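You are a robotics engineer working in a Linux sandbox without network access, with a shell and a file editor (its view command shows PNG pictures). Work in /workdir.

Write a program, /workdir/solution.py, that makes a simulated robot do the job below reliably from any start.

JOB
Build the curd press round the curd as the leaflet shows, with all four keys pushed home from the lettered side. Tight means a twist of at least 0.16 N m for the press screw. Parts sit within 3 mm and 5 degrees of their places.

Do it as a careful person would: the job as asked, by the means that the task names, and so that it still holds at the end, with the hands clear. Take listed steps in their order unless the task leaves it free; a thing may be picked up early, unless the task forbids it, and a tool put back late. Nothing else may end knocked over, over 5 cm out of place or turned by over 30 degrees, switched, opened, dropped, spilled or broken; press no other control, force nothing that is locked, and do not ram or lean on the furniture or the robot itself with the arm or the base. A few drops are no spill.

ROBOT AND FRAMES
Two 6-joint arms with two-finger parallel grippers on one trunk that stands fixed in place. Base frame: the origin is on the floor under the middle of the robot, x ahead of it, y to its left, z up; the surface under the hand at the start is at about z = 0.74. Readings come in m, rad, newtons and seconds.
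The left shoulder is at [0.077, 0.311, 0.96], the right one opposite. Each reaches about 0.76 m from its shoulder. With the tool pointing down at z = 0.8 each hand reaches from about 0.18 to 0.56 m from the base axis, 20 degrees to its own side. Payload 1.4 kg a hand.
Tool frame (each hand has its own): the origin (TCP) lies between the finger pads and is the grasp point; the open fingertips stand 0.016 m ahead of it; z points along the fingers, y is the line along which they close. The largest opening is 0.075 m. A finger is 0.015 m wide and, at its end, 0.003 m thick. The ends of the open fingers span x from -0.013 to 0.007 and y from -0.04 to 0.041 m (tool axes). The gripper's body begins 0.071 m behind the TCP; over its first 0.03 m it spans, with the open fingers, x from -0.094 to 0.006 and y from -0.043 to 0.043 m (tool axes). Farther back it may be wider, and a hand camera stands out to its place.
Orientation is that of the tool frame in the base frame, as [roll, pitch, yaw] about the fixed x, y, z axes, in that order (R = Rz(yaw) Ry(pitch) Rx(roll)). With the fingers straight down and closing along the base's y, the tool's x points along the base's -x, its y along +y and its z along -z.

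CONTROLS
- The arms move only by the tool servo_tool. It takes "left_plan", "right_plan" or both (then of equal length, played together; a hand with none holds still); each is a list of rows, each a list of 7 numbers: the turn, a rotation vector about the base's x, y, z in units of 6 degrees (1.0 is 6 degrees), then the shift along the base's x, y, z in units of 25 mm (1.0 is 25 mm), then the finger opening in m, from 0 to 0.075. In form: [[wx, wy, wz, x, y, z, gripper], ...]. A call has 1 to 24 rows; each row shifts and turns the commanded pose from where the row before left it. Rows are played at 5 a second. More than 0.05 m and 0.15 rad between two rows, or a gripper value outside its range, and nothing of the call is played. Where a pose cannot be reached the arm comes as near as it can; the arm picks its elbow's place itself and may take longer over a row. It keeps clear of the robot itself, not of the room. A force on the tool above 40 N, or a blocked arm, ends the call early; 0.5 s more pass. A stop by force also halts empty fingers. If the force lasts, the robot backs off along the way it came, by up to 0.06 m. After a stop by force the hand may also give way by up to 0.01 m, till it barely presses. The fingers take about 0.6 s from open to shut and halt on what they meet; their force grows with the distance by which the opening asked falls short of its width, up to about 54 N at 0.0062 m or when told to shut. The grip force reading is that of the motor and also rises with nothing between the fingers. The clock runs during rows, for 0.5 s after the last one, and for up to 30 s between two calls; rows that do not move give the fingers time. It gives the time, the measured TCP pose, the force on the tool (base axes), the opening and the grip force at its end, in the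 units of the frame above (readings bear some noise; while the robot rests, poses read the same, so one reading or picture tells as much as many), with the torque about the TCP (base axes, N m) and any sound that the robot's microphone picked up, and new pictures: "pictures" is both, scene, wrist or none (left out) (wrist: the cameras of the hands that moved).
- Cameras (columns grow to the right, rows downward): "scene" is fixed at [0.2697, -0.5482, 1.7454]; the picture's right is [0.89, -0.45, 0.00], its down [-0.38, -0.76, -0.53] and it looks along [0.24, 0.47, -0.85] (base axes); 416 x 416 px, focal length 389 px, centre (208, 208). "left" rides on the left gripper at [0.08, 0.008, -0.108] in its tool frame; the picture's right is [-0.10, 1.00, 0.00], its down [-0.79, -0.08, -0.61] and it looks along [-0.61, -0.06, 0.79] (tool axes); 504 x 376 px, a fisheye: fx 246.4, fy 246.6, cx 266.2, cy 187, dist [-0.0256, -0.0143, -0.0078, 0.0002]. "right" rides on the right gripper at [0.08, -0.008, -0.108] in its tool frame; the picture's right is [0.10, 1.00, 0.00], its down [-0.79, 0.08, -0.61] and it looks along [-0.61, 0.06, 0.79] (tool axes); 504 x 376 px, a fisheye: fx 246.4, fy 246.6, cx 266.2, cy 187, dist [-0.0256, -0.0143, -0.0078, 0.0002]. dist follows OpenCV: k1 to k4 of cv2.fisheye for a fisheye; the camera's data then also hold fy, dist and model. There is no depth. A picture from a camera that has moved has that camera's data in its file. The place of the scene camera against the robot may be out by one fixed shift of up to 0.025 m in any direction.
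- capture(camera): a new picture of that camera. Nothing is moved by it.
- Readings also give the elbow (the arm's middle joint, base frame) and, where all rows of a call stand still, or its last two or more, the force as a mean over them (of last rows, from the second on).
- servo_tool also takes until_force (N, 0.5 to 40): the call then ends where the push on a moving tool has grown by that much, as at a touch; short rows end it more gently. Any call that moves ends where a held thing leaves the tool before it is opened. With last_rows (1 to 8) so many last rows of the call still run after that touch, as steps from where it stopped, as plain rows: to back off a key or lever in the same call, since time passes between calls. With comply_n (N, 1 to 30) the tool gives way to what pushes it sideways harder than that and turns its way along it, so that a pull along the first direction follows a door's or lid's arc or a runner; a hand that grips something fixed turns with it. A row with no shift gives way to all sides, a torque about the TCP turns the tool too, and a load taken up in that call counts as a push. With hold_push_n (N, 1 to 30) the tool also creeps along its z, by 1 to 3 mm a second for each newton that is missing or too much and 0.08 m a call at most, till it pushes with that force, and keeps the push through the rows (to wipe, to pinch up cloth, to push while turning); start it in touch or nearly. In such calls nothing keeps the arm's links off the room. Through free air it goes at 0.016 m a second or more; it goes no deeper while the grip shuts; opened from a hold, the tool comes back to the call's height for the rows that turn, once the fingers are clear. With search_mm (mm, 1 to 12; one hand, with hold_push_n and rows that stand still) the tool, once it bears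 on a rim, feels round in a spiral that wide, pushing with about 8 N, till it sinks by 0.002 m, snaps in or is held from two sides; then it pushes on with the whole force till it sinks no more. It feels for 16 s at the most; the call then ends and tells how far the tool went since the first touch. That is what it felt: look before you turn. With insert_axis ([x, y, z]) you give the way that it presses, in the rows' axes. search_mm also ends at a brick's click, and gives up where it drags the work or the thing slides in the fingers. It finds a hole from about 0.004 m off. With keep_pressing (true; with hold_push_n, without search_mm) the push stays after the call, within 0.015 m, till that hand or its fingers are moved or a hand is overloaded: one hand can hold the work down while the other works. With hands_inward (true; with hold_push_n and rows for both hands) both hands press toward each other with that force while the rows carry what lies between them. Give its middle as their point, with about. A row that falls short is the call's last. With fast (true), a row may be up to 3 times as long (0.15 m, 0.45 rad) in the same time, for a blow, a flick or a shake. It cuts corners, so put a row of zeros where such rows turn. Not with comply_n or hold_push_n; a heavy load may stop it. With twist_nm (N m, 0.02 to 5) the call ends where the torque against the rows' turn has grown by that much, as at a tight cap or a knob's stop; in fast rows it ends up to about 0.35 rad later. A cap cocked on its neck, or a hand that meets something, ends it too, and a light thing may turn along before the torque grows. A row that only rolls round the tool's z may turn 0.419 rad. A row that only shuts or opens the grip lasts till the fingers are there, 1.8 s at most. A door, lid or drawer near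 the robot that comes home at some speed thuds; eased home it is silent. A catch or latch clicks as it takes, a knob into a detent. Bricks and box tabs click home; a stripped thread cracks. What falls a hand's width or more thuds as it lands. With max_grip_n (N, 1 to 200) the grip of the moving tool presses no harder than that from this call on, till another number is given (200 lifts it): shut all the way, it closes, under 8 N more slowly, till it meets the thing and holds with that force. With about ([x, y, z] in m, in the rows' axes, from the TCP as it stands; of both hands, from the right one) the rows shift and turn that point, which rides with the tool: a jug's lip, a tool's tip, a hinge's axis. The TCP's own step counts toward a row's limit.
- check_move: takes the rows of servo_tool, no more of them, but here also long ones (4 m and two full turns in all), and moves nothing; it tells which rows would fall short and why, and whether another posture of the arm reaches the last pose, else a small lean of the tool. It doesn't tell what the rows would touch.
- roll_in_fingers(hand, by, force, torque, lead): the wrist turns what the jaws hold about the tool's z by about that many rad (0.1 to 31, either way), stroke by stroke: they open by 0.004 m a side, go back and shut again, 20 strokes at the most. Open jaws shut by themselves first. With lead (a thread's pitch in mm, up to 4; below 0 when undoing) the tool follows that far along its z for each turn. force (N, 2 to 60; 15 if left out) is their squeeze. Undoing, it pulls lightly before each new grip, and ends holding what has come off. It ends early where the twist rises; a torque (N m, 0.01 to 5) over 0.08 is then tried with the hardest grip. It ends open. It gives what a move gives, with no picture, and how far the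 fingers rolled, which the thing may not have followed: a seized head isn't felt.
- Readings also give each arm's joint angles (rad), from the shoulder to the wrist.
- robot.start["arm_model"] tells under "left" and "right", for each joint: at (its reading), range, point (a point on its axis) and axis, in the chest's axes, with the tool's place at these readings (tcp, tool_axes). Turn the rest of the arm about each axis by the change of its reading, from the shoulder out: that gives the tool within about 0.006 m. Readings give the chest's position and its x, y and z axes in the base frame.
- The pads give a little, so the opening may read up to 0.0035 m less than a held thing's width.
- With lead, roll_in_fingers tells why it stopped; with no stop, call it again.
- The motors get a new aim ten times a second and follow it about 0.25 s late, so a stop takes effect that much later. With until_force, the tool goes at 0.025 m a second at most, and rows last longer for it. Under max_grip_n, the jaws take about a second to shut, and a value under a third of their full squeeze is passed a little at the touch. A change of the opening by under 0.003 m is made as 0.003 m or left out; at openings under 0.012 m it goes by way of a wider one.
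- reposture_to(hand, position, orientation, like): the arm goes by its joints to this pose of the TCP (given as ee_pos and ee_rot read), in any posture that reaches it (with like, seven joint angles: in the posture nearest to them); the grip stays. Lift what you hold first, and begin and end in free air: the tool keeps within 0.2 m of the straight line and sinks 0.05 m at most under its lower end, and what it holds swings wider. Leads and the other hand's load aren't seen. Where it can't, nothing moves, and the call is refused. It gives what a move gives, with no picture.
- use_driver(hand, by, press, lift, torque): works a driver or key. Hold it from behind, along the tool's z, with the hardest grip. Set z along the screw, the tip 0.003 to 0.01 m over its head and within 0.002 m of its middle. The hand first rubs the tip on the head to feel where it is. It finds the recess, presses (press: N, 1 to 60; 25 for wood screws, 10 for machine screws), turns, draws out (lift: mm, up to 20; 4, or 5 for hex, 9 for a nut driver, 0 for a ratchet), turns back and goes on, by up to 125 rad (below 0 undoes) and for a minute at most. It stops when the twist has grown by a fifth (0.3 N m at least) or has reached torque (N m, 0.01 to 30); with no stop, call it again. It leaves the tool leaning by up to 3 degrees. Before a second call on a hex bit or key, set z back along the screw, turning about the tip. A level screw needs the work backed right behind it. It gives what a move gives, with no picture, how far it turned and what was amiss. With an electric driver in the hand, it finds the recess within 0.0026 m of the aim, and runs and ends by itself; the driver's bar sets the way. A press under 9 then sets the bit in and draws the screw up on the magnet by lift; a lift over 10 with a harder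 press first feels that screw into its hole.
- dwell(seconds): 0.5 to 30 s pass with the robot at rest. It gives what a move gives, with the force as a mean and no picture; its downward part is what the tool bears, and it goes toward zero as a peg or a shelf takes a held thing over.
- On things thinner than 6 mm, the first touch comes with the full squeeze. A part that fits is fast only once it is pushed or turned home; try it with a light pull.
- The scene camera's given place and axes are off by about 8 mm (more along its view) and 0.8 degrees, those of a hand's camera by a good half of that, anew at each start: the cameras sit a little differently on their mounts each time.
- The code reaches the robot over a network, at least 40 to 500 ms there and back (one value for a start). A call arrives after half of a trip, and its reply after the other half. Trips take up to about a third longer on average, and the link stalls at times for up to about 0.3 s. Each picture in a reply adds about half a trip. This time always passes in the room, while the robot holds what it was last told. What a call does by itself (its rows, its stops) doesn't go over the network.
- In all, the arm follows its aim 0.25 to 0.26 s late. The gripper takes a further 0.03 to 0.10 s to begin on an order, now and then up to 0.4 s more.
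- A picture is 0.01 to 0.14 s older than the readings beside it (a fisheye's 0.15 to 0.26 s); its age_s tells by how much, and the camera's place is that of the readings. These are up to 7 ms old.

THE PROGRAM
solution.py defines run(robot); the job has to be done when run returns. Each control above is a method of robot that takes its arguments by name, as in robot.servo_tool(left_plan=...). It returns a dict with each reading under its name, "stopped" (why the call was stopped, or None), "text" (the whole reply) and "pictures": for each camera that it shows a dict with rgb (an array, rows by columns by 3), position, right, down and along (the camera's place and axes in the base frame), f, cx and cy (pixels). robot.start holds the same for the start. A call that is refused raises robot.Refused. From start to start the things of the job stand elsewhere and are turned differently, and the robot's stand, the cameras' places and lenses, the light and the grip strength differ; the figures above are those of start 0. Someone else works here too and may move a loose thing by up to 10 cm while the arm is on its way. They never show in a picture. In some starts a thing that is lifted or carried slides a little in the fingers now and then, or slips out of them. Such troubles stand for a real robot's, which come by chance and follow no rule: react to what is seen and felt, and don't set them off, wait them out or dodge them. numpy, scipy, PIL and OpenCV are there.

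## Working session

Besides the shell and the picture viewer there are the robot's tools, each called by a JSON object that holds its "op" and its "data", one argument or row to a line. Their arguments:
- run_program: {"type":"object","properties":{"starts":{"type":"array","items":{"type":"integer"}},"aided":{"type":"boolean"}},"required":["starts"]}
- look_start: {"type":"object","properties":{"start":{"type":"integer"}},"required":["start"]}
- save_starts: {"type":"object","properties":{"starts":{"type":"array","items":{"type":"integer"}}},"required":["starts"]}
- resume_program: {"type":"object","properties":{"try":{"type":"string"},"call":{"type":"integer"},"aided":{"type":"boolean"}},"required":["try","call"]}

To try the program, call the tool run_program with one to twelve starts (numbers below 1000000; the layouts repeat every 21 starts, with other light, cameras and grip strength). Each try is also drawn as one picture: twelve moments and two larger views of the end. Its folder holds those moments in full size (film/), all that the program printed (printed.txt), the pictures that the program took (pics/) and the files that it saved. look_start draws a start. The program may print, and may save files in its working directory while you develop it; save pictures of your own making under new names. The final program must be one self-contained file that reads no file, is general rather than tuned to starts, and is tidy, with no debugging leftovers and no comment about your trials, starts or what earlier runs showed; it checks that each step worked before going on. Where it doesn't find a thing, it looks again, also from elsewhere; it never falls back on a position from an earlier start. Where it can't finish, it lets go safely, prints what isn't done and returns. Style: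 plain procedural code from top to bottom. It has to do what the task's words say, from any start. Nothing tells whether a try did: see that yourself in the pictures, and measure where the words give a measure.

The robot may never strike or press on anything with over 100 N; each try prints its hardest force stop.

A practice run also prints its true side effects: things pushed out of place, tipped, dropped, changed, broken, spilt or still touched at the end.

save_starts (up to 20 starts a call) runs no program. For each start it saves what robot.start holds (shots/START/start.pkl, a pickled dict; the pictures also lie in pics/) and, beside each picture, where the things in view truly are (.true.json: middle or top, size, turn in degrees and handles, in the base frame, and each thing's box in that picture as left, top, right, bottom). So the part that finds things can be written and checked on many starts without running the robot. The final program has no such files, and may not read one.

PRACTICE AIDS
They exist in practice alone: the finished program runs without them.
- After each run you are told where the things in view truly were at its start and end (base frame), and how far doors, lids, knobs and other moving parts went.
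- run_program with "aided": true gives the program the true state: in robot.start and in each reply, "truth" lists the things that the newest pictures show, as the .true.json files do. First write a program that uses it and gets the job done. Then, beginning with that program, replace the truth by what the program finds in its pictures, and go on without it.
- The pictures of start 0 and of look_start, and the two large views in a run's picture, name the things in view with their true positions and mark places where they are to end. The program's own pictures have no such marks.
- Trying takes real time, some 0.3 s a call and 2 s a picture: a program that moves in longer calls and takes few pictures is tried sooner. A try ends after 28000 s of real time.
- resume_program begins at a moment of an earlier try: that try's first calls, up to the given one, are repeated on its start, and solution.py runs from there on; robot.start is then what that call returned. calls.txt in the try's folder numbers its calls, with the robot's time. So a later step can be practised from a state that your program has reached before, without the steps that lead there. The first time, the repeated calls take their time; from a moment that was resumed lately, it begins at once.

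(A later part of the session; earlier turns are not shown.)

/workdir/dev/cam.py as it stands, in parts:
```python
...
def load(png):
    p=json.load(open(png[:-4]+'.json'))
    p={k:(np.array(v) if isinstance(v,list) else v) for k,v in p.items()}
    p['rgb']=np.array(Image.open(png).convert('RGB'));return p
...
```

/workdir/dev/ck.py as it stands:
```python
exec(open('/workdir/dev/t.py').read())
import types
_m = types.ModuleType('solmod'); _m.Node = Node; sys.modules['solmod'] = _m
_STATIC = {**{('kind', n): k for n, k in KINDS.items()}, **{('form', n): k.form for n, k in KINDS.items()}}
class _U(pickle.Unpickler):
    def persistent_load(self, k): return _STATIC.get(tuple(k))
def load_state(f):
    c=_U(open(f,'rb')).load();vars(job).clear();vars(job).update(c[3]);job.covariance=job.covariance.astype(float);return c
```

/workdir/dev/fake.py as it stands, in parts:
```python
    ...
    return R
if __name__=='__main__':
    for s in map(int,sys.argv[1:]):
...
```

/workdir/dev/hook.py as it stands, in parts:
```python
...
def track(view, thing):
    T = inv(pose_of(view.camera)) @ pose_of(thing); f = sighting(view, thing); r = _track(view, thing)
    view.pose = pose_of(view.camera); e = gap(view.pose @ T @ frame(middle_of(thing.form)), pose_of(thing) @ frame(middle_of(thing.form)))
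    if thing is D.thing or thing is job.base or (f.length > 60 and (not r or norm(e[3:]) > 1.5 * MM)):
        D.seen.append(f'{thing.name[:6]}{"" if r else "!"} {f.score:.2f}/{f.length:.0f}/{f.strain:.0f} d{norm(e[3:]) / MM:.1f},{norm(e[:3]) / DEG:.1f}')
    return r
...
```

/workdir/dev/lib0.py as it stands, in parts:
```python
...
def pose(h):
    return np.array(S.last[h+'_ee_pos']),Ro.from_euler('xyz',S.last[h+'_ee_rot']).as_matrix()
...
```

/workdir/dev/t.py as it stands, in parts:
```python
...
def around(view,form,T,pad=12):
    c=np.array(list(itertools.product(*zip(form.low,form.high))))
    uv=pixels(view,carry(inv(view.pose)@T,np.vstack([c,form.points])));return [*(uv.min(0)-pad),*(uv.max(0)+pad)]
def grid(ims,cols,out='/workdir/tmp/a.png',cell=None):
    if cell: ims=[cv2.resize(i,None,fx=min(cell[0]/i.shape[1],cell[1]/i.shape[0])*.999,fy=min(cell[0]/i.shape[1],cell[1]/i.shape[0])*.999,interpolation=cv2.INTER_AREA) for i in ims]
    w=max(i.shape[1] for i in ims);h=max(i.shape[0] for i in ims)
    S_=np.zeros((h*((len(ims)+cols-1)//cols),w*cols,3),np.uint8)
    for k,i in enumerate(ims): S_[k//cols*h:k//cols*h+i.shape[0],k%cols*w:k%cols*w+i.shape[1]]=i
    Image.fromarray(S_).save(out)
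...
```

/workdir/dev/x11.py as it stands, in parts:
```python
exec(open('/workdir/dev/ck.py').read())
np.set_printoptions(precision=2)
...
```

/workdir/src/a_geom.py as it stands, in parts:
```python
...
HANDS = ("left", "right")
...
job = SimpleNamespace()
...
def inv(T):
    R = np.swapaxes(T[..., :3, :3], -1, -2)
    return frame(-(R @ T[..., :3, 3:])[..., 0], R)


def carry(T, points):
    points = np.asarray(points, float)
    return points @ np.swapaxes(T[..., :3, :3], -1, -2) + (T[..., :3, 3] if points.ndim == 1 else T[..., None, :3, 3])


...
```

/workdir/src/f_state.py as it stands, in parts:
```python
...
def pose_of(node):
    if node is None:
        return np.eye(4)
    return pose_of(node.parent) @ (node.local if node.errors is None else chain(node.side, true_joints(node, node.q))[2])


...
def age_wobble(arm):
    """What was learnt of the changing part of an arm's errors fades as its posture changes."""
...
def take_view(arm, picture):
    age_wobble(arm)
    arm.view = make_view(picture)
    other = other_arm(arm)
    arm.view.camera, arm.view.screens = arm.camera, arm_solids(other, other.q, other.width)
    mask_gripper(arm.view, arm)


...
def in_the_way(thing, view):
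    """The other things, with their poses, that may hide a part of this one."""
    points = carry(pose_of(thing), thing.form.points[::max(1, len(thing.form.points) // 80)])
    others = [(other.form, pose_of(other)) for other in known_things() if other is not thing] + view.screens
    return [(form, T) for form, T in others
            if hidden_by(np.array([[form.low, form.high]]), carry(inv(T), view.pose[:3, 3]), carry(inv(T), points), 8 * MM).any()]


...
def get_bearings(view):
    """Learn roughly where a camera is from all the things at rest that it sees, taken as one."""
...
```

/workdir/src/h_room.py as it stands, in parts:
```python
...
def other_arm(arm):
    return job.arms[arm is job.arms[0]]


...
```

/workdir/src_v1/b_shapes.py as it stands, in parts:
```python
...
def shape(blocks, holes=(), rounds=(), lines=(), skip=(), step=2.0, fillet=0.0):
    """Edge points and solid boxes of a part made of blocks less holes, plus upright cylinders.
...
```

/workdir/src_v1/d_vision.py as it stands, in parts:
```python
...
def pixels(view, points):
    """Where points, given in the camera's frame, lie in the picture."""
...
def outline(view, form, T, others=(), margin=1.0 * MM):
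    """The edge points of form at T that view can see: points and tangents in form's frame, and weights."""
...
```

```bash
cd /workdir && cat > dev/zoom.py <<'E'
# helpers to replay a look of a run offline
exec(open('/workdir/dev/ck.py').read())
def picture(run,call):
    caps=[int(l.split()[0]) for l in open(f'/workdir/runs/{run}/calls.txt') if 'capture' in l and l.split()[0].isdigit()]
    fs=[f for f in sorted(glob.glob(f'/workdir/runs/{run}/pics/*.png'),key=lambda f:int(os.path.basename(f).split('_')[0])) if not os.path.basename(f).startswith('000')]
    assert len(fs)==len(caps),(len(fs),len(caps))
    f=fs[caps.index(call)];d=json.load(open(f[:-3]+'json'));d['rgb']=np.array(Image.open(f).convert('RGB'));return f.split('_')[-1][:-4],d
def replay(run,call):
    "state before the look, with the view taken"
    c=load_state(f'/workdir/runs/{run}/v/{call:04d}.pkl');h,d=picture(run,call)
    arm=job.arms[HANDS.index(h)];age_wobble(other_arm(arm));take_view(arm,d);arm.view.pose=pose_of(arm.camera);return arm
def dots(view,items,thing,s=6,pad=14,gamma=.7):
    im=(cv2.resize(view.rgb,None,fx=s,fy=s,interpolation=cv2.INTER_CUBIC)/255.)**gamma*255;im=im.astype(np.uint8)
    for T,col in items:
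        p,_,_=outline(view,thing.form,T,in_the_way(thing,view))
        for u,v in (pixels(view,carry(inv(view.pose)@T,p))+.5)*s: cv2.circle(im,(int(u),int(v)),1,col,-1)
    b=np.maximum(np.array(around(view,thing.form,items[0][0],pad))*s,0).astype(int)
    return im[b[1]:b[3],b[0]:b[2]]
def current(name):
    held=[a.held for a in job.arms if a.held is not None]
    if held: return held[0]
    return [t for t in job.memo[name] if t not in job.built][0]
if __name__=='__main__' and len(sys.argv)>2 and sys.argv[1][0]=='0':
    ims=[]
    for c in sys.argv[4:]:
        run=sys.argv[1]
        if ':' in c: run,c=c.split(':')
        arm=replay(run,int(c));v=arm.view;t=current(sys.argv[2]);get_bearings(v)
        for o in [job.base]+job.built: track(v,o)
        v.pose=pose_of(v.camera);T=pose_of(t);rel=inv(v.pose)@T;track(v,t);v.pose=pose_of(v.camera)
        im=dots(v,[(v.pose@rel,(0,255,255)),(pose_of(t),(255,0,255))],t).copy();cv2.putText(im,c,(5,25),0,.9,(255,0,0),2);ims.append(im)
    n=int(sys.argv[3]);grid(ims,n,cell=(1500//n,500))
E
python3 dev/zoom.py 016_start1 "end board" 4 97 98 100 101 137 138 124 130
```

```text
(no output)
```

View /workdir/tmp/a.png

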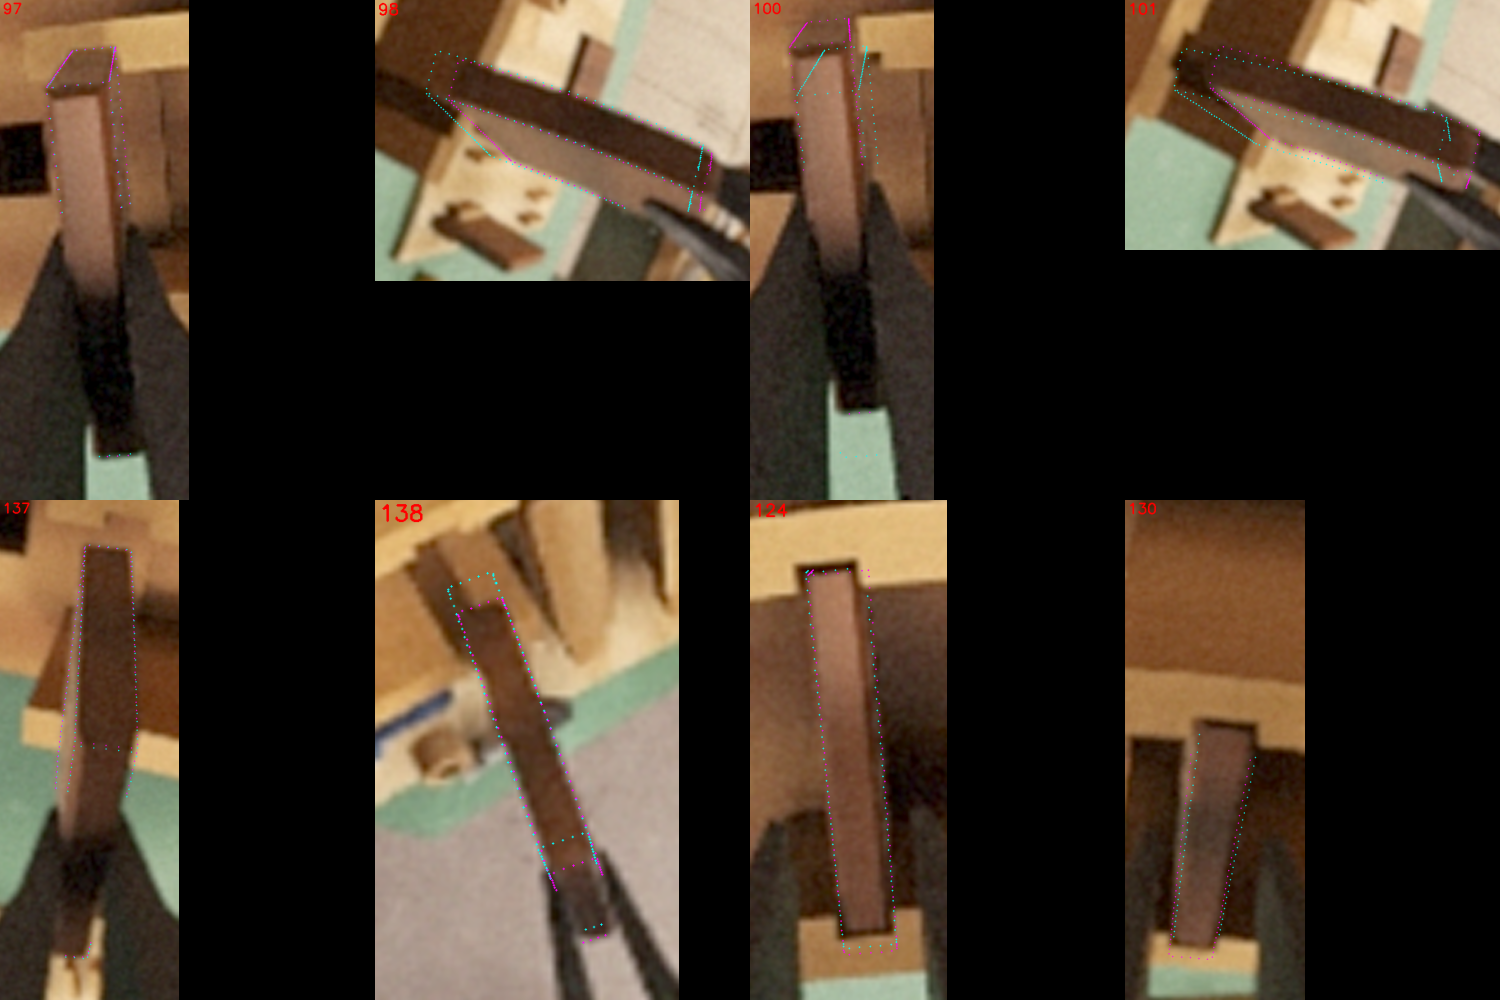

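```bash
cd /workdir && cat > dev/z1.py <<'E'
exec(open('/workdir/dev/zoom.py').read().split("if __name__")[0])
ims=[]
for run,c in (('016_start1',89),('016_start1',93),('016_start1',107),('016_start1',134),('016_start1',141),('016_start1',87)):
    arm=replay(run,c);v=arm.view;t=current('end board');b=np.maximum(np.array(around(v,t.form,pose_of(t),12)),0).astype(int)
    im=cv2.resize(v.rgb[b[1]:b[3],b[0]:b[2]],None,fx=6,fy=6,interpolation=cv2.INTER_CUBIC);im=((im/255.)**.6*255).astype(np.uint8)
    if im.shape[0]>im.shape[1]: im=np.rot90(im)
    ims.append(im)
grid(ims,2,cell=(750,330))
E
python3 dev/z1.py
```

```text
(no output)
```

View /workdir/tmp/a.png

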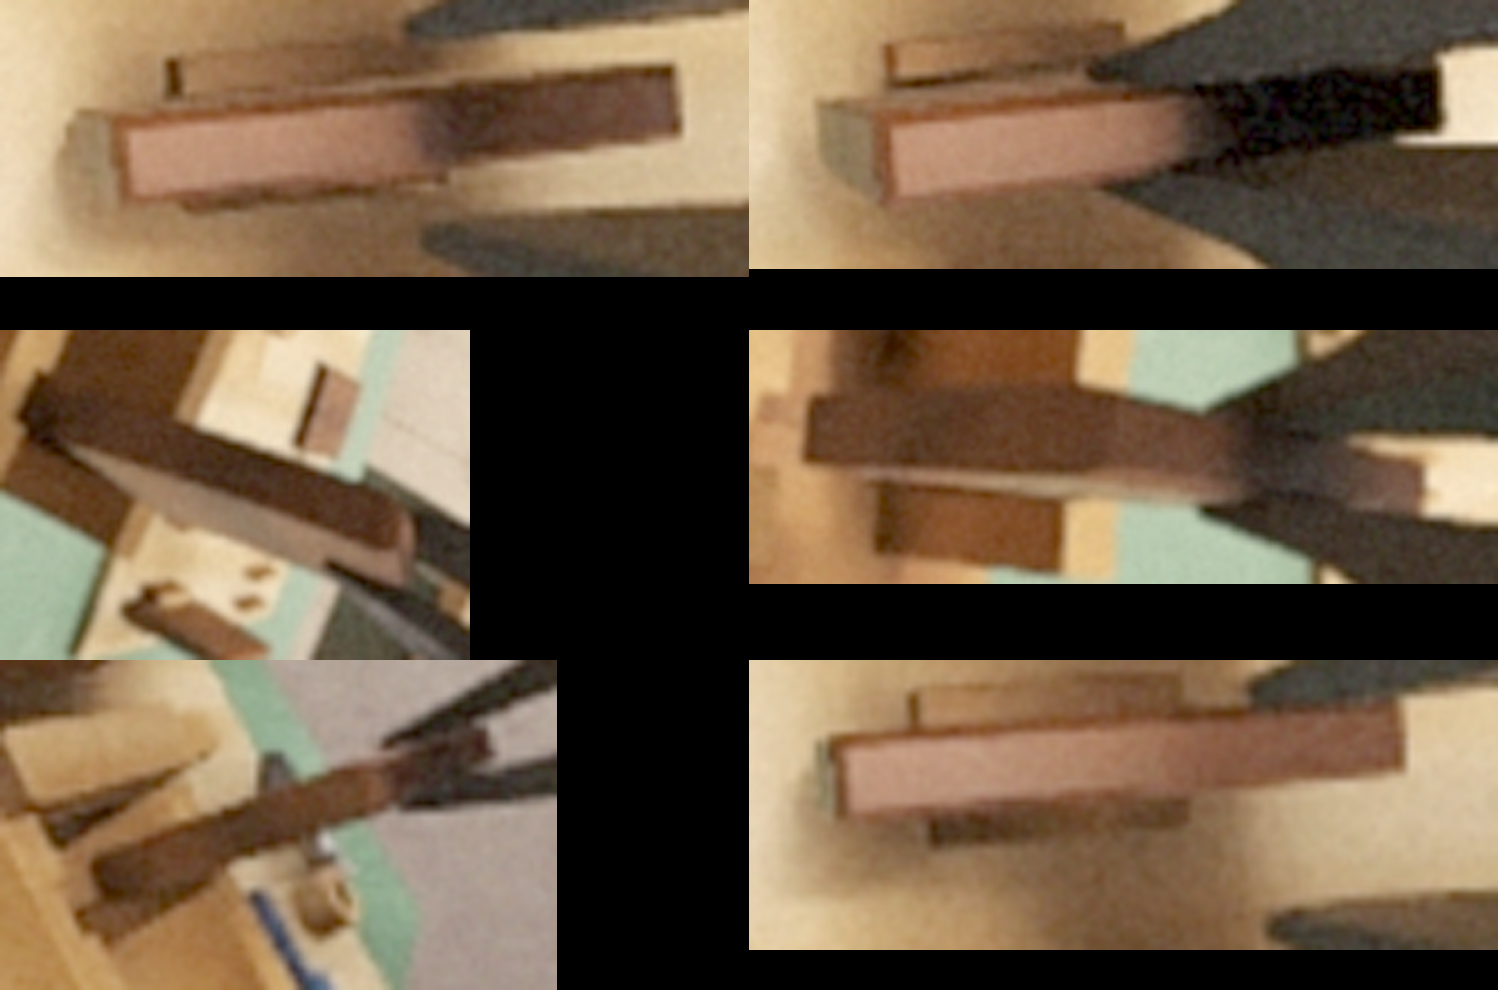

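```bash
cd /workdir && for s in 0 1 2 3 4 5 6 7; do awk '/=====/{n=$5" "$6} /fingers . 0.0/{printf "%s:%s ", n, $7}' runs/016_start$s/log.txt; echo; done; for s in 0 2; do sed -n '/===== 6/,/===== 8/p' runs/016_start$s/log.txt | grep -E "look|fits|PRINT|enter|is_in|rest_in" | sed -E 's/base [^|]*\| //' | cut -c1-170 | head -48; echo; done
```

```text
base :60.2 plate :56.4 plate :56.4 curd :48.6 side board:13.3 side board:13.3 end board:8.8 end board:8.8 follower :30.9 pad :16.7 
base :60.2 side board:13.3 side board:13.8 end board:9.0 end board:9.0 end board:9.0 
base :60.1 plate :56.1 curd :47.7 side board:13.3 side board:13.6 end board:9.3 end board:9.0 end board:9.0 
base :60.0 plate :56.0 curd :47.5 follower :31.0 follower :31.0 follower :31.0 
base :60.2 upright :25.3 upright :25.3 
base :59.9 upright :25.2 upright :25.2 beam :40.0 short key:15.2 short key:15.2 
base :60.2 upright :25.2 upright :25.2 beam :39.8 screw :13.4 
base :60.1 upright :25.4 upright :25.1 beam :39.6 screw :55.4 
 197  444.1 look l end bo 0.68/242/7 d2.0,0.6 T d[11. -4.  1.] tilt 0 yaw -87.0
 199  446.8 look l end bo 0.74/281/10 d1.7,0.6 T d[11. -4.  1.] tilt 0 yaw -87.0
 203  452.7 look l end bo 0.80/200/6 d1.9,1.2 T d[12. -4.  3.] tilt 1 yaw -87.0
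 207  464.9 look l end bo 0.74/156/4 d0.2,0.2 T [ 45.2  -0.3 113.6] est [ 45.5   1.6 109.2] tilt 10 yaw -91.0
 208  464.9 look r end bo 0.67/274/9 d7.0,1.6 T [ 45.3  -0.2 113.6] est [ 44.5   6.4 114.3] tilt 10 yaw -91.0
 210  469.4 look l end bo 0.50/152/22 d12.9,6.0 T [48.8 -5.5 99.6] est [49.6  1.6 87.3] tilt 12 yaw -90.0
 211  469.4 look r end bo 0.58/248/10 d9.7,5.2 T [48.8 -5.5 99.6] est [47.5  4.7 96.3] tilt 12 yaw -90.0
 213  473.6 look l end bo 0.49/181/20 d10.1,5.3 T [ 46.8  -9.2 102.6] est [48.4 -2.4 90.4] tilt 13 yaw -90.0
 214  473.6 look r end bo 0.60/279/23 d12.0,7.5 T [ 46.8  -9.2 102.6] est [ 46.4  -2.2 102.3] tilt 13 yaw -90.0
 216  477.9 look l end bo 0.30/177/4 d7.4,3.2 T [ 49.1  -6.5 102.6] est [48.5 -5.6 98.5] tilt 12 yaw -90.0
 217  477.9 look r end bo 0.66/274/23 d3.4,0.6 T [ 49.1  -6.5 102.6] est [ 48.6  -5.7 101.8] tilt 12 yaw -90.0
 218  482.8   enter 1 foot [ 2.5 -3.7 62.7] rot [ -5.1 -10.3  -0.3] toe [ 3.  -3.9 58.7] F [0. 0. 0.]
 219  486.0   enter 2 foot [-0.9 -4.  62. ] rot [ -5.4 -10.    0.1] toe [-0.5 -4.2 57.9] F [-1.3  0.  -1. ]
 220  489.3   enter 2 foot [ 1.2  6.4 53.7] rot [-3.5  0.1 -0.1] toe [ 1.2  6.3 51.5] F [-0.   1.1 -1. ]
 221  492.7   enter 2 foot [-0.1  3.2 40.4] rot [0.8 0.2 0.2]  F [-0.  -0.  -1.5]
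 226  502.4   rest_in 2 foot [-0.6 -0.9  1.7] rot [-0.2  0.2  0.1]  F [ 0.  0. -1.]
 227  502.4 look l end bo 0.86/69/3 d1.1,0.9 T [50.4 -2.8 33.6] est [49.3 -0.4 30.4] tilt 3 yaw -90.0
 228  502.4 look r end bo! 0.62/25/5 d0.0,0.0 T [50.4 -2.7 33.6] est [49.3 -0.5 30.5] tilt 3 yaw -90.0
 228  502.4 is_in True foot [-0.9 -0.4 -0.5] rot [0.1 0.3 0.1]
 231  508.9 look l end bo 0.72/197/10 d5.2,1.9 T [49.9 -0.8 31.6] est [49.6 -0.8 25.5] tilt 0 yaw -90.0
 232  508.9 look r end bo 0.73/68/12 d4.7,1.0 T [49.9 -0.8 31.6] est [49.8 -0.2 30.1] tilt 0 yaw -90.0
 232  508.9 fits True foot [-0.6  0.6 -0.9] rot [ 1.6  0.8 -1.7]
 234  517.3 look l end bo 0.75/244/5 d1.9,1.3 T d[11. -5.  1.] tilt 0 yaw -87.0
 236  520.2 look l end bo 0.66/269/7 d1.1,0.6 T d[10. -5.  1.] tilt 0 yaw -87.0
 240  526.2 look l end bo 0.80/202/2 d0.5,0.9 T d[11. -5.  1.] tilt 1 yaw -88.0
 243  534.4 look l curd 0.88/206/18 d1.6,0.1 | end bo 0.74/200/4 d0.5,0.2 T [-44.1   3.9 116.4] est [-45.7   3.2 113. ] tilt 12 yaw -89.0
 244  534.4 look r end bo 0.68/224/8 d13.8,1.7 T [-44.1   3.9 116.4] est [-44.   15.1 119.7] tilt 12 yaw -89.0
 246  539.8 look l end bo 0.52/170/13 d15.7,8.1 T [-47.1 -11.4  99.3] est [-49.6  -5.8  88.7] tilt 12 yaw -90.0
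 247  539.8 look r end bo 0.58/171/5 d8.8,7.9 T [-47.1 -11.4  99.3] est [-48.   -7.7  97.1] tilt 12 yaw -90.0
 249  544.3 look l end bo 0.66/199/17 d3.0,0.6 T [-45.5  -5.8 102.4] est [-45.6  -4.2 100.5] tilt 11 yaw -90.0
 250  544.3 look r end bo 0.65/233/4 d0.6,0.2 T [-45.5  -5.8 102.4] est [-45.6  -4.1 101.2] tilt 11 yaw -90.0
 252  549.2 look l end bo 0.67/205/8 d0.5,0.3 T [-46.3  -2.9 102.4] est [-46.   -1.3 100.9] tilt 11 yaw -90.0
 253  549.2 look r end bo 0.67/223/3 d0.3,0.2 T [-46.3  -3.  102.4] est [-46.1  -1.2 101.1] tilt 11 yaw -90.0
 254  554.6   enter 1 foot [-3.7 -2.8 62.9] rot [-4.9 10.6 -0. ] toe [-4.1 -2.9 59.1] F [0. 0. 0.]
 255  557.9   enter 2 foot [-0.5 -3.5 60. ] rot [-5.1  9.8 -0.4] toe [-0.6 -3.7 56.1] F [ 1.4  0.  -1. ]
 256  561.1   enter 2 foot [ 1.2  7.6 50.8] rot [-3.5  0.1  0.7] toe [ 0.8  7.6 48.7] F [ 0.   1.1 -1. ]
 257  564.6   enter 2 foot [ 0.1  4.4 41.8] rot [0.9 0.1 0.5]  F [-0.   0.  -1.5]
 264  581.8   rest_in 2 foot [ 0.2  1.8 -0. ] rot [0.1 0.1 0.1]  F [ 0.  0. -1.]
 265  581.8 look l end bo 0.69/164/20 d1.5,2.8 | end bo 0.71/135/8 d1.6,1.1 T [-50.1   0.4  31.4] est [-49.8   0.7  31.9] tilt 0 yaw -90.0
 266  581.8 look r end bo 0.77/47/0 d0.3,0.5 T [-50.1   0.4  31.4] est [-49.8   1.   31.8] tilt 0 yaw -90.0
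 266  581.8 is_in True foot [-0.1  0.7  0.8] rot [-0.5  0.5  0.2]
 269  588.9 look l end bo 0.79/168/27 d9.8,1.0 T [-50.1   0.4  31.4] est [-49.9   1.6  22.3] tilt 0 yaw -90.0
 270  588.9 look r end bo 0.69/65/7 d1.1,0.5 T [-50.1   0.3  31.4] est [-50.3   1.5  23.2] tilt 0 yaw -90.0
 270  588.9 fits True foot [-0.5  1.  -7.7] rot [-0.9  0.4 -0.8]

 155  299.1 look l end bo 0.83/245/5 d1.5,1.4 T [ 72.5 200.1  -4.1] est [ 74.5 199.3  -5.7] tilt 0 yaw -80.0
 157  301.4 look l end bo 0.71/284/4 d1.0,0.6 T [ 72.4 200.1  -4.1] est [ 74.6 199.4  -5.8] tilt 0 yaw -80.0
 162  307.8 look l end bo 0.71/199/4 d2.5,1.4 T [ 73.6 199.5  18.9] est [ 75.5 200.6  14.2] tilt 0 yaw -81.0
 166  318.6 look l end bo 0.80/202/6 d0.9,0.9 T [ 42.9   1.5 113.6] est [ 43.8   2.3 108.6] tilt 10 yaw -90.0
 167  318.6 look r end bo 0.70/264/6 d8.6,4.8 T [ 42.9   1.4 113.6] est [ 42.3   9.9 112.3] tilt 10 yaw -90.0
 169  322.6 look l end bo 0.56/163/8 d8.4,4.7 T [ 47.4  -7.8 106.6] est [ 48.2  -7.3 101.8] tilt 13 yaw -90.0
 170  322.6 look r end bo 0.70/275/3 d1.2,0.5 T [ 47.4  -7.8 106.6] est [ 48.   -7.5 103. ] tilt 13 yaw -90.0
 172  326.0 look l end bo 0.79/203/3 d0.6,0.4 T [ 46.6  -0.8 104.6] est [ 46.7   0.8 101.2] tilt 11 yaw -90.0
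 173  326.0 look r end bo 0.68/268/15 d1.7,0.2 T [ 46.6  -0.8 104.6] est [ 46.5   0.8 102.8] tilt 11 yaw -90.0
 174  330.1   enter 1 foot [ 1.6 -3.6 63.3] rot [ -5.1 -10.2  -0.2] toe [ 2.1 -3.8 59.3] F [0. 0. 0.]
 175  333.2   enter 2 foot [-16.5  -2.9  59.9] rot [-5.6 -7.1  0.2] toe [-16.3  -3.2  55.9] F [-1.3  0.  -1. ]
 176  336.2   enter 2 foot [-4.8  3.1 59.8] rot [-4.6  0.5  0. ] toe [-4.8  3.  57.1] F [-0.   1.1 -1. ]
 177  339.5   enter 2 foot [-5.4  0.6 62.5] rot [-0.6  0.4  0.1]  F [-0.  -0.  -1.5]
 180  348.4   rest_in 2 foot [-0.8 -3.3 61.1] rot [-1.   0.2 -0.1]  F [ 0. -0. -1.]
 181  348.4 look l end bo 0.80/178/2 d1.4,1.7 T [49.5 -4.2 93.6] est [49.  -4.4 91. ] tilt 1 yaw -90.0
 182  348.4 look r end bo 0.77/255/3 d0.5,0.2 T [49.5 -4.2 93.6] est [49.  -4.1 91.4] tilt 1 yaw -90.0
 182  348.4 is_in False foot [-1.1 -5.5 60.4] rot [-2.5  0.3 -0. ]
 185  354.9 look l end bo 0.78/205/1 d0.7,0.3 T [ 46.1   1.1 101.6] est [46.3  1.3 98.3] tilt 10 yaw -89.0
 186  354.9 look r end bo 0.68/268/8 d1.5,0.1 T [ 46.1   1.1 101.6] est [46.1  1.4 99.7] tilt 10 yaw -89.0
 187  359.0   enter 1 foot [ 2.6 -2.  63.3] rot [ -4.9 -10.1   0. ] toe [ 2.9 -2.1 59.5] F [0. 0. 0.]
 188  362.1   enter 2 foot [ 0.6 -1.2 60.8] rot [ -5.  -10.1   0.3] toe [ 0.8 -1.4 56.9] F [-1.3  0.  -1. ]
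 189  365.1   enter 2 foot [-0.5  7.8 50.6] rot [-3.   0.3  0.2] toe [-0.6  7.7 48.8] F [-0.   1.1 -1. ]
 190  368.4   enter 2 foot [-1.1  3.2 37.7] rot [0.8 0.5 0.1]  F [-0.  -0.  -1.5]
 196  385.9   rest_in 2 foot [-0.7  1.1  0.2] rot [-0.2  0.3 -0. ]  F [ 0. -0. -1.]
 197  385.9 look l end bo 0.69/49/1 d8.5,4.4 T [50.6  0.  33.6] est [50.   3.  22.4] tilt 2 yaw -90.0
 198  385.9 look r end bo! 0.00/0/0 d0.0,0.0 T [50.6  0.1 32.6] est [50.   3.1 22.4] tilt 2 yaw -90.0
 198  385.9 is_in False foot [-0.2  5.4 -8.5] rot [4.2 0.4 0.3]
 201  395.0 look l end bo 0.80/200/7 d5.1,3.3 T [ 44.3  -0.3 110.6] est [ 45.7   1.  104.6] tilt 12 yaw -91.0
 202  395.0 look r side b! 0.17/327/48 d0.0,0.0 | end bo 0.67/267/7 d8.2,5.3 T [ 44.3  -0.3 110.6] est [ 43.8   7.5 109.1] tilt 12 yaw -91.0
 204  398.7 look l end bo 0.58/171/18 d6.3,6.8 T [ 48.8  -5.3 103.6] est [ 47.    1.8 108. ] tilt 14 yaw -90.0
 205  398.7 look r side b! 0.14/322/22 d0.0,0.0 | end bo 0.70/264/11 d1.7,0.8 T [ 48.8  -5.3 103.6] est [ 47.1   1.9 106.5] tilt 14 yaw -90.0
 207  402.8 look l end bo 0.67/157/4 d0.1,0.4 T [48.3 -7.5 98.6] est [ 47.4   0.5 101.5] tilt 18 yaw -91.0
 208  402.8 look r side b! 0.13/321/25 d0.0,0.0 | end bo 0.73/262/7 d0.7,0.3 T [48.3 -7.5 98.6] est [ 47.2   0.4 100.9] tilt 18 yaw -91.0
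 209  406.5   enter 1 foot [ 3.4 -4.8 69.1] rot [ -5.8 -10.6  -0.1] toe [ 3.8 -5.  64.7] F [0. 0. 0.]
 210  409.6   enter 2 foot [-14.7  -1.   60.6] rot [-5.2 -6.8  0.1] toe [-14.5  -1.2  56.9] F [-1.3  0.  -1. ]
 211  412.8   enter 2 foot [-2.8 10.2 50.5] rot [-3.4  0.6  0.8] toe [-3.2 10.1 48.5] F [-0.   1.1 -1. ]
 212  416.0   enter 2 foot [-3.3  8.1 36.8] rot [1.7 0.8 0.7]  F [-0.  -0.  -1.5]
 220  440.4   rest_in 2 foot [-2.   8.8  7.9] rot [0.7 0.6 0.4]  F [ 0. -0. -1.]
 221  440.4 look l side b! 0.28/664/5 d0.0,0.0 | side b! 0.79/359/175 d0.0,0.0 | end bo 0.70/156/2 d0.3,0.6 T [50.   2.  36.6] est [49.9  9.8 40. ] tilt 9 yaw -89.0
 222  440.4 look r side b! 0.64/311/74 d0.0,0.0 | side b! 0.81/318/50 d0.0,0.0 | end bo 0.48/68/3 d0.5,0.1 T [50.   2.  36.6] est [50.1  9.8 40.1] tilt 9 yaw -89.0
 222  440.4 is_in False foot [ 0.  10.3  9.1] rot [0.8 0.1 0.3]
 225  448.5 look l end bo 0.68/156/2 d0.4,0.6 T [ 45.4 -12.5  98.7] est [ 45.   -5.  100.8] tilt 18 yaw -92.0
 226  448.5 look r end bo 0.72/273/21 d1.3,0.8 T [ 45.4 -12.5  98.7] est [44.8 -5.1 99.6] tilt 18 yaw -92.0
 228  452.1 look l end bo 0.66/156/3 d0.2,0.4 T [47.6 -8.8 98.6] est [ 47.   -1.2 100.3] tilt 18 yaw -92.0
 229  452.1 look r end bo 0.75/266/5 d0.4,0.3 T [47.6 -8.8 98.6] est [ 46.9  -1.3 100. ] tilt 18 yaw -92.0
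 230  455.9   enter 1 foot [-0.6 -2.8 60.2] rot [-5.1 -9.8  0.1] toe [-0.4 -3.  56.2] F [0. 0. 0.]
 231  458.9   enter 2 foot [-2.3 -3.4 58.9] rot [ -5.7 -10.    0.6] toe [-2.3 -3.7 54.6] F [-1.3  0.  -1. ]
 232  462.0   enter 2 foot [-2.6  8.2 49.4] rot [-3.7  0.4  0.5] toe [-2.9  8.1 47.1] F [-0.   1.1 -1. ]
```

```bash
cd /workdir && cat > dev/lg.sh <<'E'
#!/bin/bash
# lg.sh run step [maxlines] [pattern]
sed -n "/===== $2 /,\$p" /workdir/runs/$1/log.txt | awk 'NR>1 && /=====/{exit} {print}' | grep -E "${4:-look|fits|PRINT|enter|is_in|rest_in|plan|STOP|push|poke|fingers|find}" | sed -E 's/^ *([0-9]+) +[0-9.]+ +/\1 /; s/  +/ /g; s/\[ /[/g; s/ \]/]/g' | cut -c1-185 | head -${3:-60}
E
chmod +x dev/lg.sh; dev/lg.sh 016_start4 11 75
```

```text
68 plan upright right -0.37 direct pt [0. 0. 100.] lean 42 skew 0 seat [326. 24. 753.]
70 look r uprigh 0.71/424/7 d0.3,1.4 T d[-2. 5. 0.] tilt 90 yaw 95.0
72 look r uprigh 0.69/462/2 d0.6,0.2 T d[-2. 5. 0.] tilt 90 yaw 95.0
74 fingers r 0.0 -> 25.3 F 52.0 moved [-0.1 0.3 -0.3]
76 look r uprigh 0.58/351/0 d0.5,0.3 T d[-2. 5. 2.] tilt 90 yaw 165.0
76 plan upright right -0.12 direct pt [1.21 -0.02 100.26] lean 42 skew 0 seat [326. 24. 753.]
80 look r base 0.90/893/1 d0.9,0.2 | uprigh 0.54/331/29 d1.0,1.9 T [-89.7 -9.7 109.5] est [-92. -8.9 108.7] tilt 9 yaw 0.0
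81 look l base 0.83/1432/3 d0.8,0.3 | uprigh 0.79/512/39 d3.1,0.4 T [-89.8 -9.9 109.5] est [-91.1 -9.5 110.8] tilt 9 yaw 0.0
83 look r base 0.88/1025/2 d0.7,0.1 | uprigh 0.55/331/8 d0.7,0.9 T [-91.3 -8.2 93.5] est [-92.2 -8.1 94.9] tilt 9 yaw 0.0
84 look l base 0.83/1399/7 d1.0,0.1 | uprigh 0.78/566/4 d0.4,0.2 T [-91.3 -8.2 93.5] est [-92.3 -8.1 94.8] tilt 9 yaw 0.0
85 enter 1 foot [-2.5 2.7 33.7] rot [7. 6.8 0.] toe [-2.7 2.9 30.6] F [0. 0. 0.]
86 enter 2 foot [-0.6 -0.1 31.1] rot [7. 6.7 0.] toe [-0.8 0.1 28.] F [1.4 -1.4 -1.]
87 enter 2 foot [-1.1 -1.4 24.1] rot [-0.1 0.2 0.2] F [0. -0. -1.5]
88 push 1 foot [-0.2 -1.2 18.4] rot [-0.2 0. 0.1] F [0. 0. 0.]
89 push 1 foot [-0.3 -0.6 7.1] rot [-0.1 -0.1 0.1] F [0. 0. 0.]
90 push 1 foot [-0.6 -1.2 1.2] rot [-0.1 -0.1 0.1] F [0. 0. 0.]
91 rest_in 2 foot [-0.5 -1.2 0.1] rot [-0.2 -0.2 0.1] F [0. 0. -1.4]
92 look r base 0.88/1025/1 d1.0,0.2 | uprigh 0.61/334/19 d2.0,2.1 T [-99.5 -1. 56.5] est [-99.3 -0.5 59.1] tilt 1 yaw 0.0
93 look l base 0.83/1390/4 d0.6,0.1 | uprigh! 0.73/531/63 d0.0,0.0 T [-99.5 -1.1 56.5] est [-99.3 -0.6 59.1] tilt 1 yaw 0.0
93 is_in False foot [3.9 -2.1 2.2] rot [-0.9 -2. -0.]
96 look r base 0.89/971/0 d0.5,0.0 | uprigh 0.53/339/6 d1.2,1.6 T [-93.2 -8.7 93.5] est [-93.3 -9.2 94.7] tilt 12 yaw 1.0
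97 look l base 0.83/1407/4 d0.5,0.0 | uprigh 0.75/575/11 d0.7,0.5 T [-93.2 -8.7 93.5] est [-93.6 -9.2 94.3] tilt 12 yaw 1.0
99 look r base 0.89/975/2 d0.6,0.1 | uprigh 0.56/339/1 d0.2,0.2 T [-91. -9.1 94.5] est [-91.7 -9. 95.3] tilt 10 yaw 0.0
100 look l base 0.82/1400/3 d0.2,0.0 | uprigh 0.78/564/3 d0.2,0.2 T [-91. -9.2 94.5] est [-91.7 -9. 95.1] tilt 10 yaw 0.0
101 enter 1 foot [-3.1 3.8 34.1] rot [7.4 7.1 -0.] toe [-3.3 4. 30.8] F [0. 0. 0.]
102 enter 2 foot [2.4 -0.6 32.4] rot [6.9 6.5 -0.] toe [2.3 -0.4 29.4] F [1.4 -1.4 -1.]
103 enter 2 foot [-0.2 -1. 25.3] rot [-0.1 0.3 -0.2] F [0. -0. -1.5]
104 push 1 foot [-0.4 -0.5 19.] rot [0.1 -0.3 0.1] F [0. 0. 0.]
105 push 1 foot [-0.4 -0.4 8.3] rot [0.2 -0.3 0.1] F [0. 0. 0.]
106 push 1 foot [-0.1 -0.3 2.2] rot [0.1 -0.3 0.1] F [0. 0. 0.]
107 push 1 foot [-0.1 -0.4 2.2] rot [0. -0.3 0.] F [0. 0. 0.]
108 push 7 foot [0.8 -0.9 1.1] rot [-0.1 -0.3 -0.1] F [0. -0. -1.5]
109 rest_in 2 foot [0.9 -0.5 0.7] rot [0. -0.3 0.1] F [0. 0. -1.4]
110 look r base 0.88/1032/1 d0.8,0.1 | uprigh 0.61/337/16 d1.8,2.0 T [-99.7 -0.1 56.5] est [-99.1 -0.5 59.2] tilt 0 yaw 0.0
111 look l base 0.83/1388/3 d0.6,0.1 | uprigh! 0.74/530/58 d0.0,0.0 T [-99.7 -0.2 56.5] est [-99.1 -0.5 59.2] tilt 0 yaw 0.0
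111 is_in False foot [4.1 -1.7 2.3] rot [-0.7 -2.1 0.]
114 look r base 0.91/903/1 d0.6,0.1 | uprigh 0.54/342/8 d1.3,1.8 T [-92.8 -6.7 93.5] est [-92.7 -6.8 94.4] tilt 12 yaw 0.0
115 look l base 0.83/1397/2 d0.3,0.0 | uprigh 0.77/572/7 d0.5,0.4 T [-92.8 -6.7 93.5] est [-93. -6.8 94.1] tilt 12 yaw 0.0
117 look r base 0.88/978/3 d0.7,0.1 | uprigh 0.55/345/1 d0.2,0.1 T [-91.5 -7.4 93.5] est [-92.3 -7.8 94.5] tilt 10 yaw 0.0
118 look l base 0.83/1391/2 d0.2,0.0 | uprigh 0.78/572/3 d0.3,0.2 T [-91.5 -7.4 93.5] est [-92.2 -7.8 94.2] tilt 10 yaw 0.0
119 enter 1 foot [-2.8 4.2 34.2] rot [7.5 7. -0.2] toe [-3.1 4.3 30.9] F [0. 0. 0.]
120 enter 2 foot [1.3 -0.1 33.5] rot [6.9 6.3 0.2] toe [1.1 0.1 30.6] F [1.4 -1.4 -1.]
121 enter 2 foot [0.1 -1.2 28.] rot [-0.1 0. 0.1] F [0. -0. -1.5]
122 push 1 foot [0.3 -0.4 21.5] rot [0.1 -0.2 0.1] F [0. 0. 0.]
123 push 1 foot [0.1 -0.4 11.4] rot [-0. -0.2 0.] F [0. 0. 0.]
124 push 1 foot [0.5 -0.8 1.7] rot [-0. -0.3 0.] F [0. 0. 0.]
125 rest_in 2 foot [0.1 -1.5 1.1] rot [-0.1 -0.2 -0.1] F [0. 0. -1.4]
126 look r base 0.88/1028/2 d1.1,0.1 | uprigh 0.61/334/16 d1.8,2.0 T [-99.7 -0.2 56.5] est [-99.5 -0.7 59.4] tilt 0 yaw -1.0
127 look l base 0.83/1381/2 d0.2,0.0 | uprigh! 0.74/537/56 d0.0,0.0 T [-99.7 -0.2 56.5] est [-99.6 -0.7 59.5] tilt 0 yaw -1.0
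127 is_in False foot [3.5 -2.1 2.5] rot [-0.9 -2. -0.2]
130 look r base 0.88/964/0 d0.9,0.1 | uprigh 0.51/337/3 d0.7,1.1 T [-94.2 -9.2 93.4] est [-93.5 -9.4 95.5] tilt 12 yaw 0.0
131 look l base 0.83/1402/2 d0.3,0.1 | uprigh 0.76/572/24 d1.0,0.7 T [-94.2 -9.1 93.4] est [-93.9 -9.3 94.8] tilt 12 yaw 0.0
133 look r base 0.88/979/10 d1.3,0.2 | uprigh 0.55/345/3 d0.2,0.2 T [-92. -9.5 95.4] est [-92. -9.9 96.6] tilt 10 yaw 0.0
134 look l base 0.83/1395/2 d0.1,0.0 | uprigh 0.79/560/2 d0.3,0.2 T [-92. -9.6 95.4] est [-92. -9.9 96.4] tilt 10 yaw 0.0
135 enter 1 foot [-3. 1.9 33.7] rot [7.3 7. -0.] toe [-3.2 2.1 30.4] F [0. 0. 0.]
136 enter 2 foot [0.5 -0.4 33.2] rot [7.1 6.3 0.1] toe [0.3 -0.2 30.2] F [1.3 -1.4 -1.]
137 enter 2 foot [0.2 -1.8 27.4] rot [0. -0.1 0.1] F [0. -0. -1.5]
138 push 1 foot [0.1 -1.7 22.1] rot [0.1 -0.2 -0.] F [0. 0. 0.]
139 push 1 foot [-0. -0.9 12.6] rot [0.2 -0.2 0.1] F [0. 0. 0.]
140 push 1 foot [-0.1 -1. 4.1] rot [0.1 -0.2 0.] F [0. 0. 0.]
141 push 1 foot [-0.1 -0.8 3.1] rot [0.1 -0.2 0.1] F [0. 0. 0.]
142 push 7 foot [0.7 -1. 1.] rot [0.1 -0.3 0.2] F [0. -0. -1.5]
143 rest_in 2 foot [0.8 -1.5 0.7] rot [-0.1 -0.3 0.2] F [0. 0. -1.4]
144 look r base 0.88/1031/1 d0.9,0.1 | uprigh 0.62/335/15 d1.8,2.0 T [-99.5 -1.2 56.5] est [-99. -1.1 59.3] tilt 0 yaw 0.0
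145 look l base 0.83/1392/2 d0.4,0.0 | uprigh! 0.72/534/73 d0.0,0.0 T [-99.5 -1.3 56.5] est [-99. -1.2 59.4] tilt 0 yaw 0.0
145 is_in False foot [4.4 -2.3 2.4] rot [-0.7 -2.2 0.1]
148 look r base 0.90/926/1 d0.9,0.1 | uprigh 0.57/343/3 d0.9,0.2 T [-90.6 -7.2 93.4] est [-89.8 -7.8 96.] tilt 12 yaw 0.0
149 look l base 0.82/1397/2 d0.3,0.0 | uprigh! 0.75/568/88 d0.0,0.0 T [-90.6 -7.3 93.4] est [-89.8 -7.9 96.] tilt 12 yaw 0.0
150 enter 1 foot [1.3 4. 35.5] rot [7.4 6.6 0.2] toe [1.2 4.2 32.3] F [0. 0. 0.]
151 enter 2 foot [4.6 -2.8 33.4] rot [6.6 6.1 0.1] toe [4.4 -2.6 30.5] F [1.3 -1.4 -1.]
152 enter 2 foot [3.5 -3.5 25.7] rot [-0.4 0.1 -0.1] F [0. -0. -1.5]
153 push 1 foot [3.3 -2.6 19.8] rot [-0.4 -0.2 0.2] F [0. 0. 0.]
154 push 1 foot [2.9 -2.4 10.] rot [-0.4 -0.2 0.3] F [0. 0. 0.]
155 push 1 foot [3.4 -2.3 5.3] rot [-0.4 -0.7 0.4] F [0. 0. 0.]
156 push 1 foot [3.4 -2.3 5.2] rot [-0.4 -0.7 0.4] F [0. 0. 0.]
```

```bash
cd /workdir && python3 dev/zoom.py 016_start4 "upright" 4 83 84 92 93 96 97 110 111
```

```text
(no output)
```

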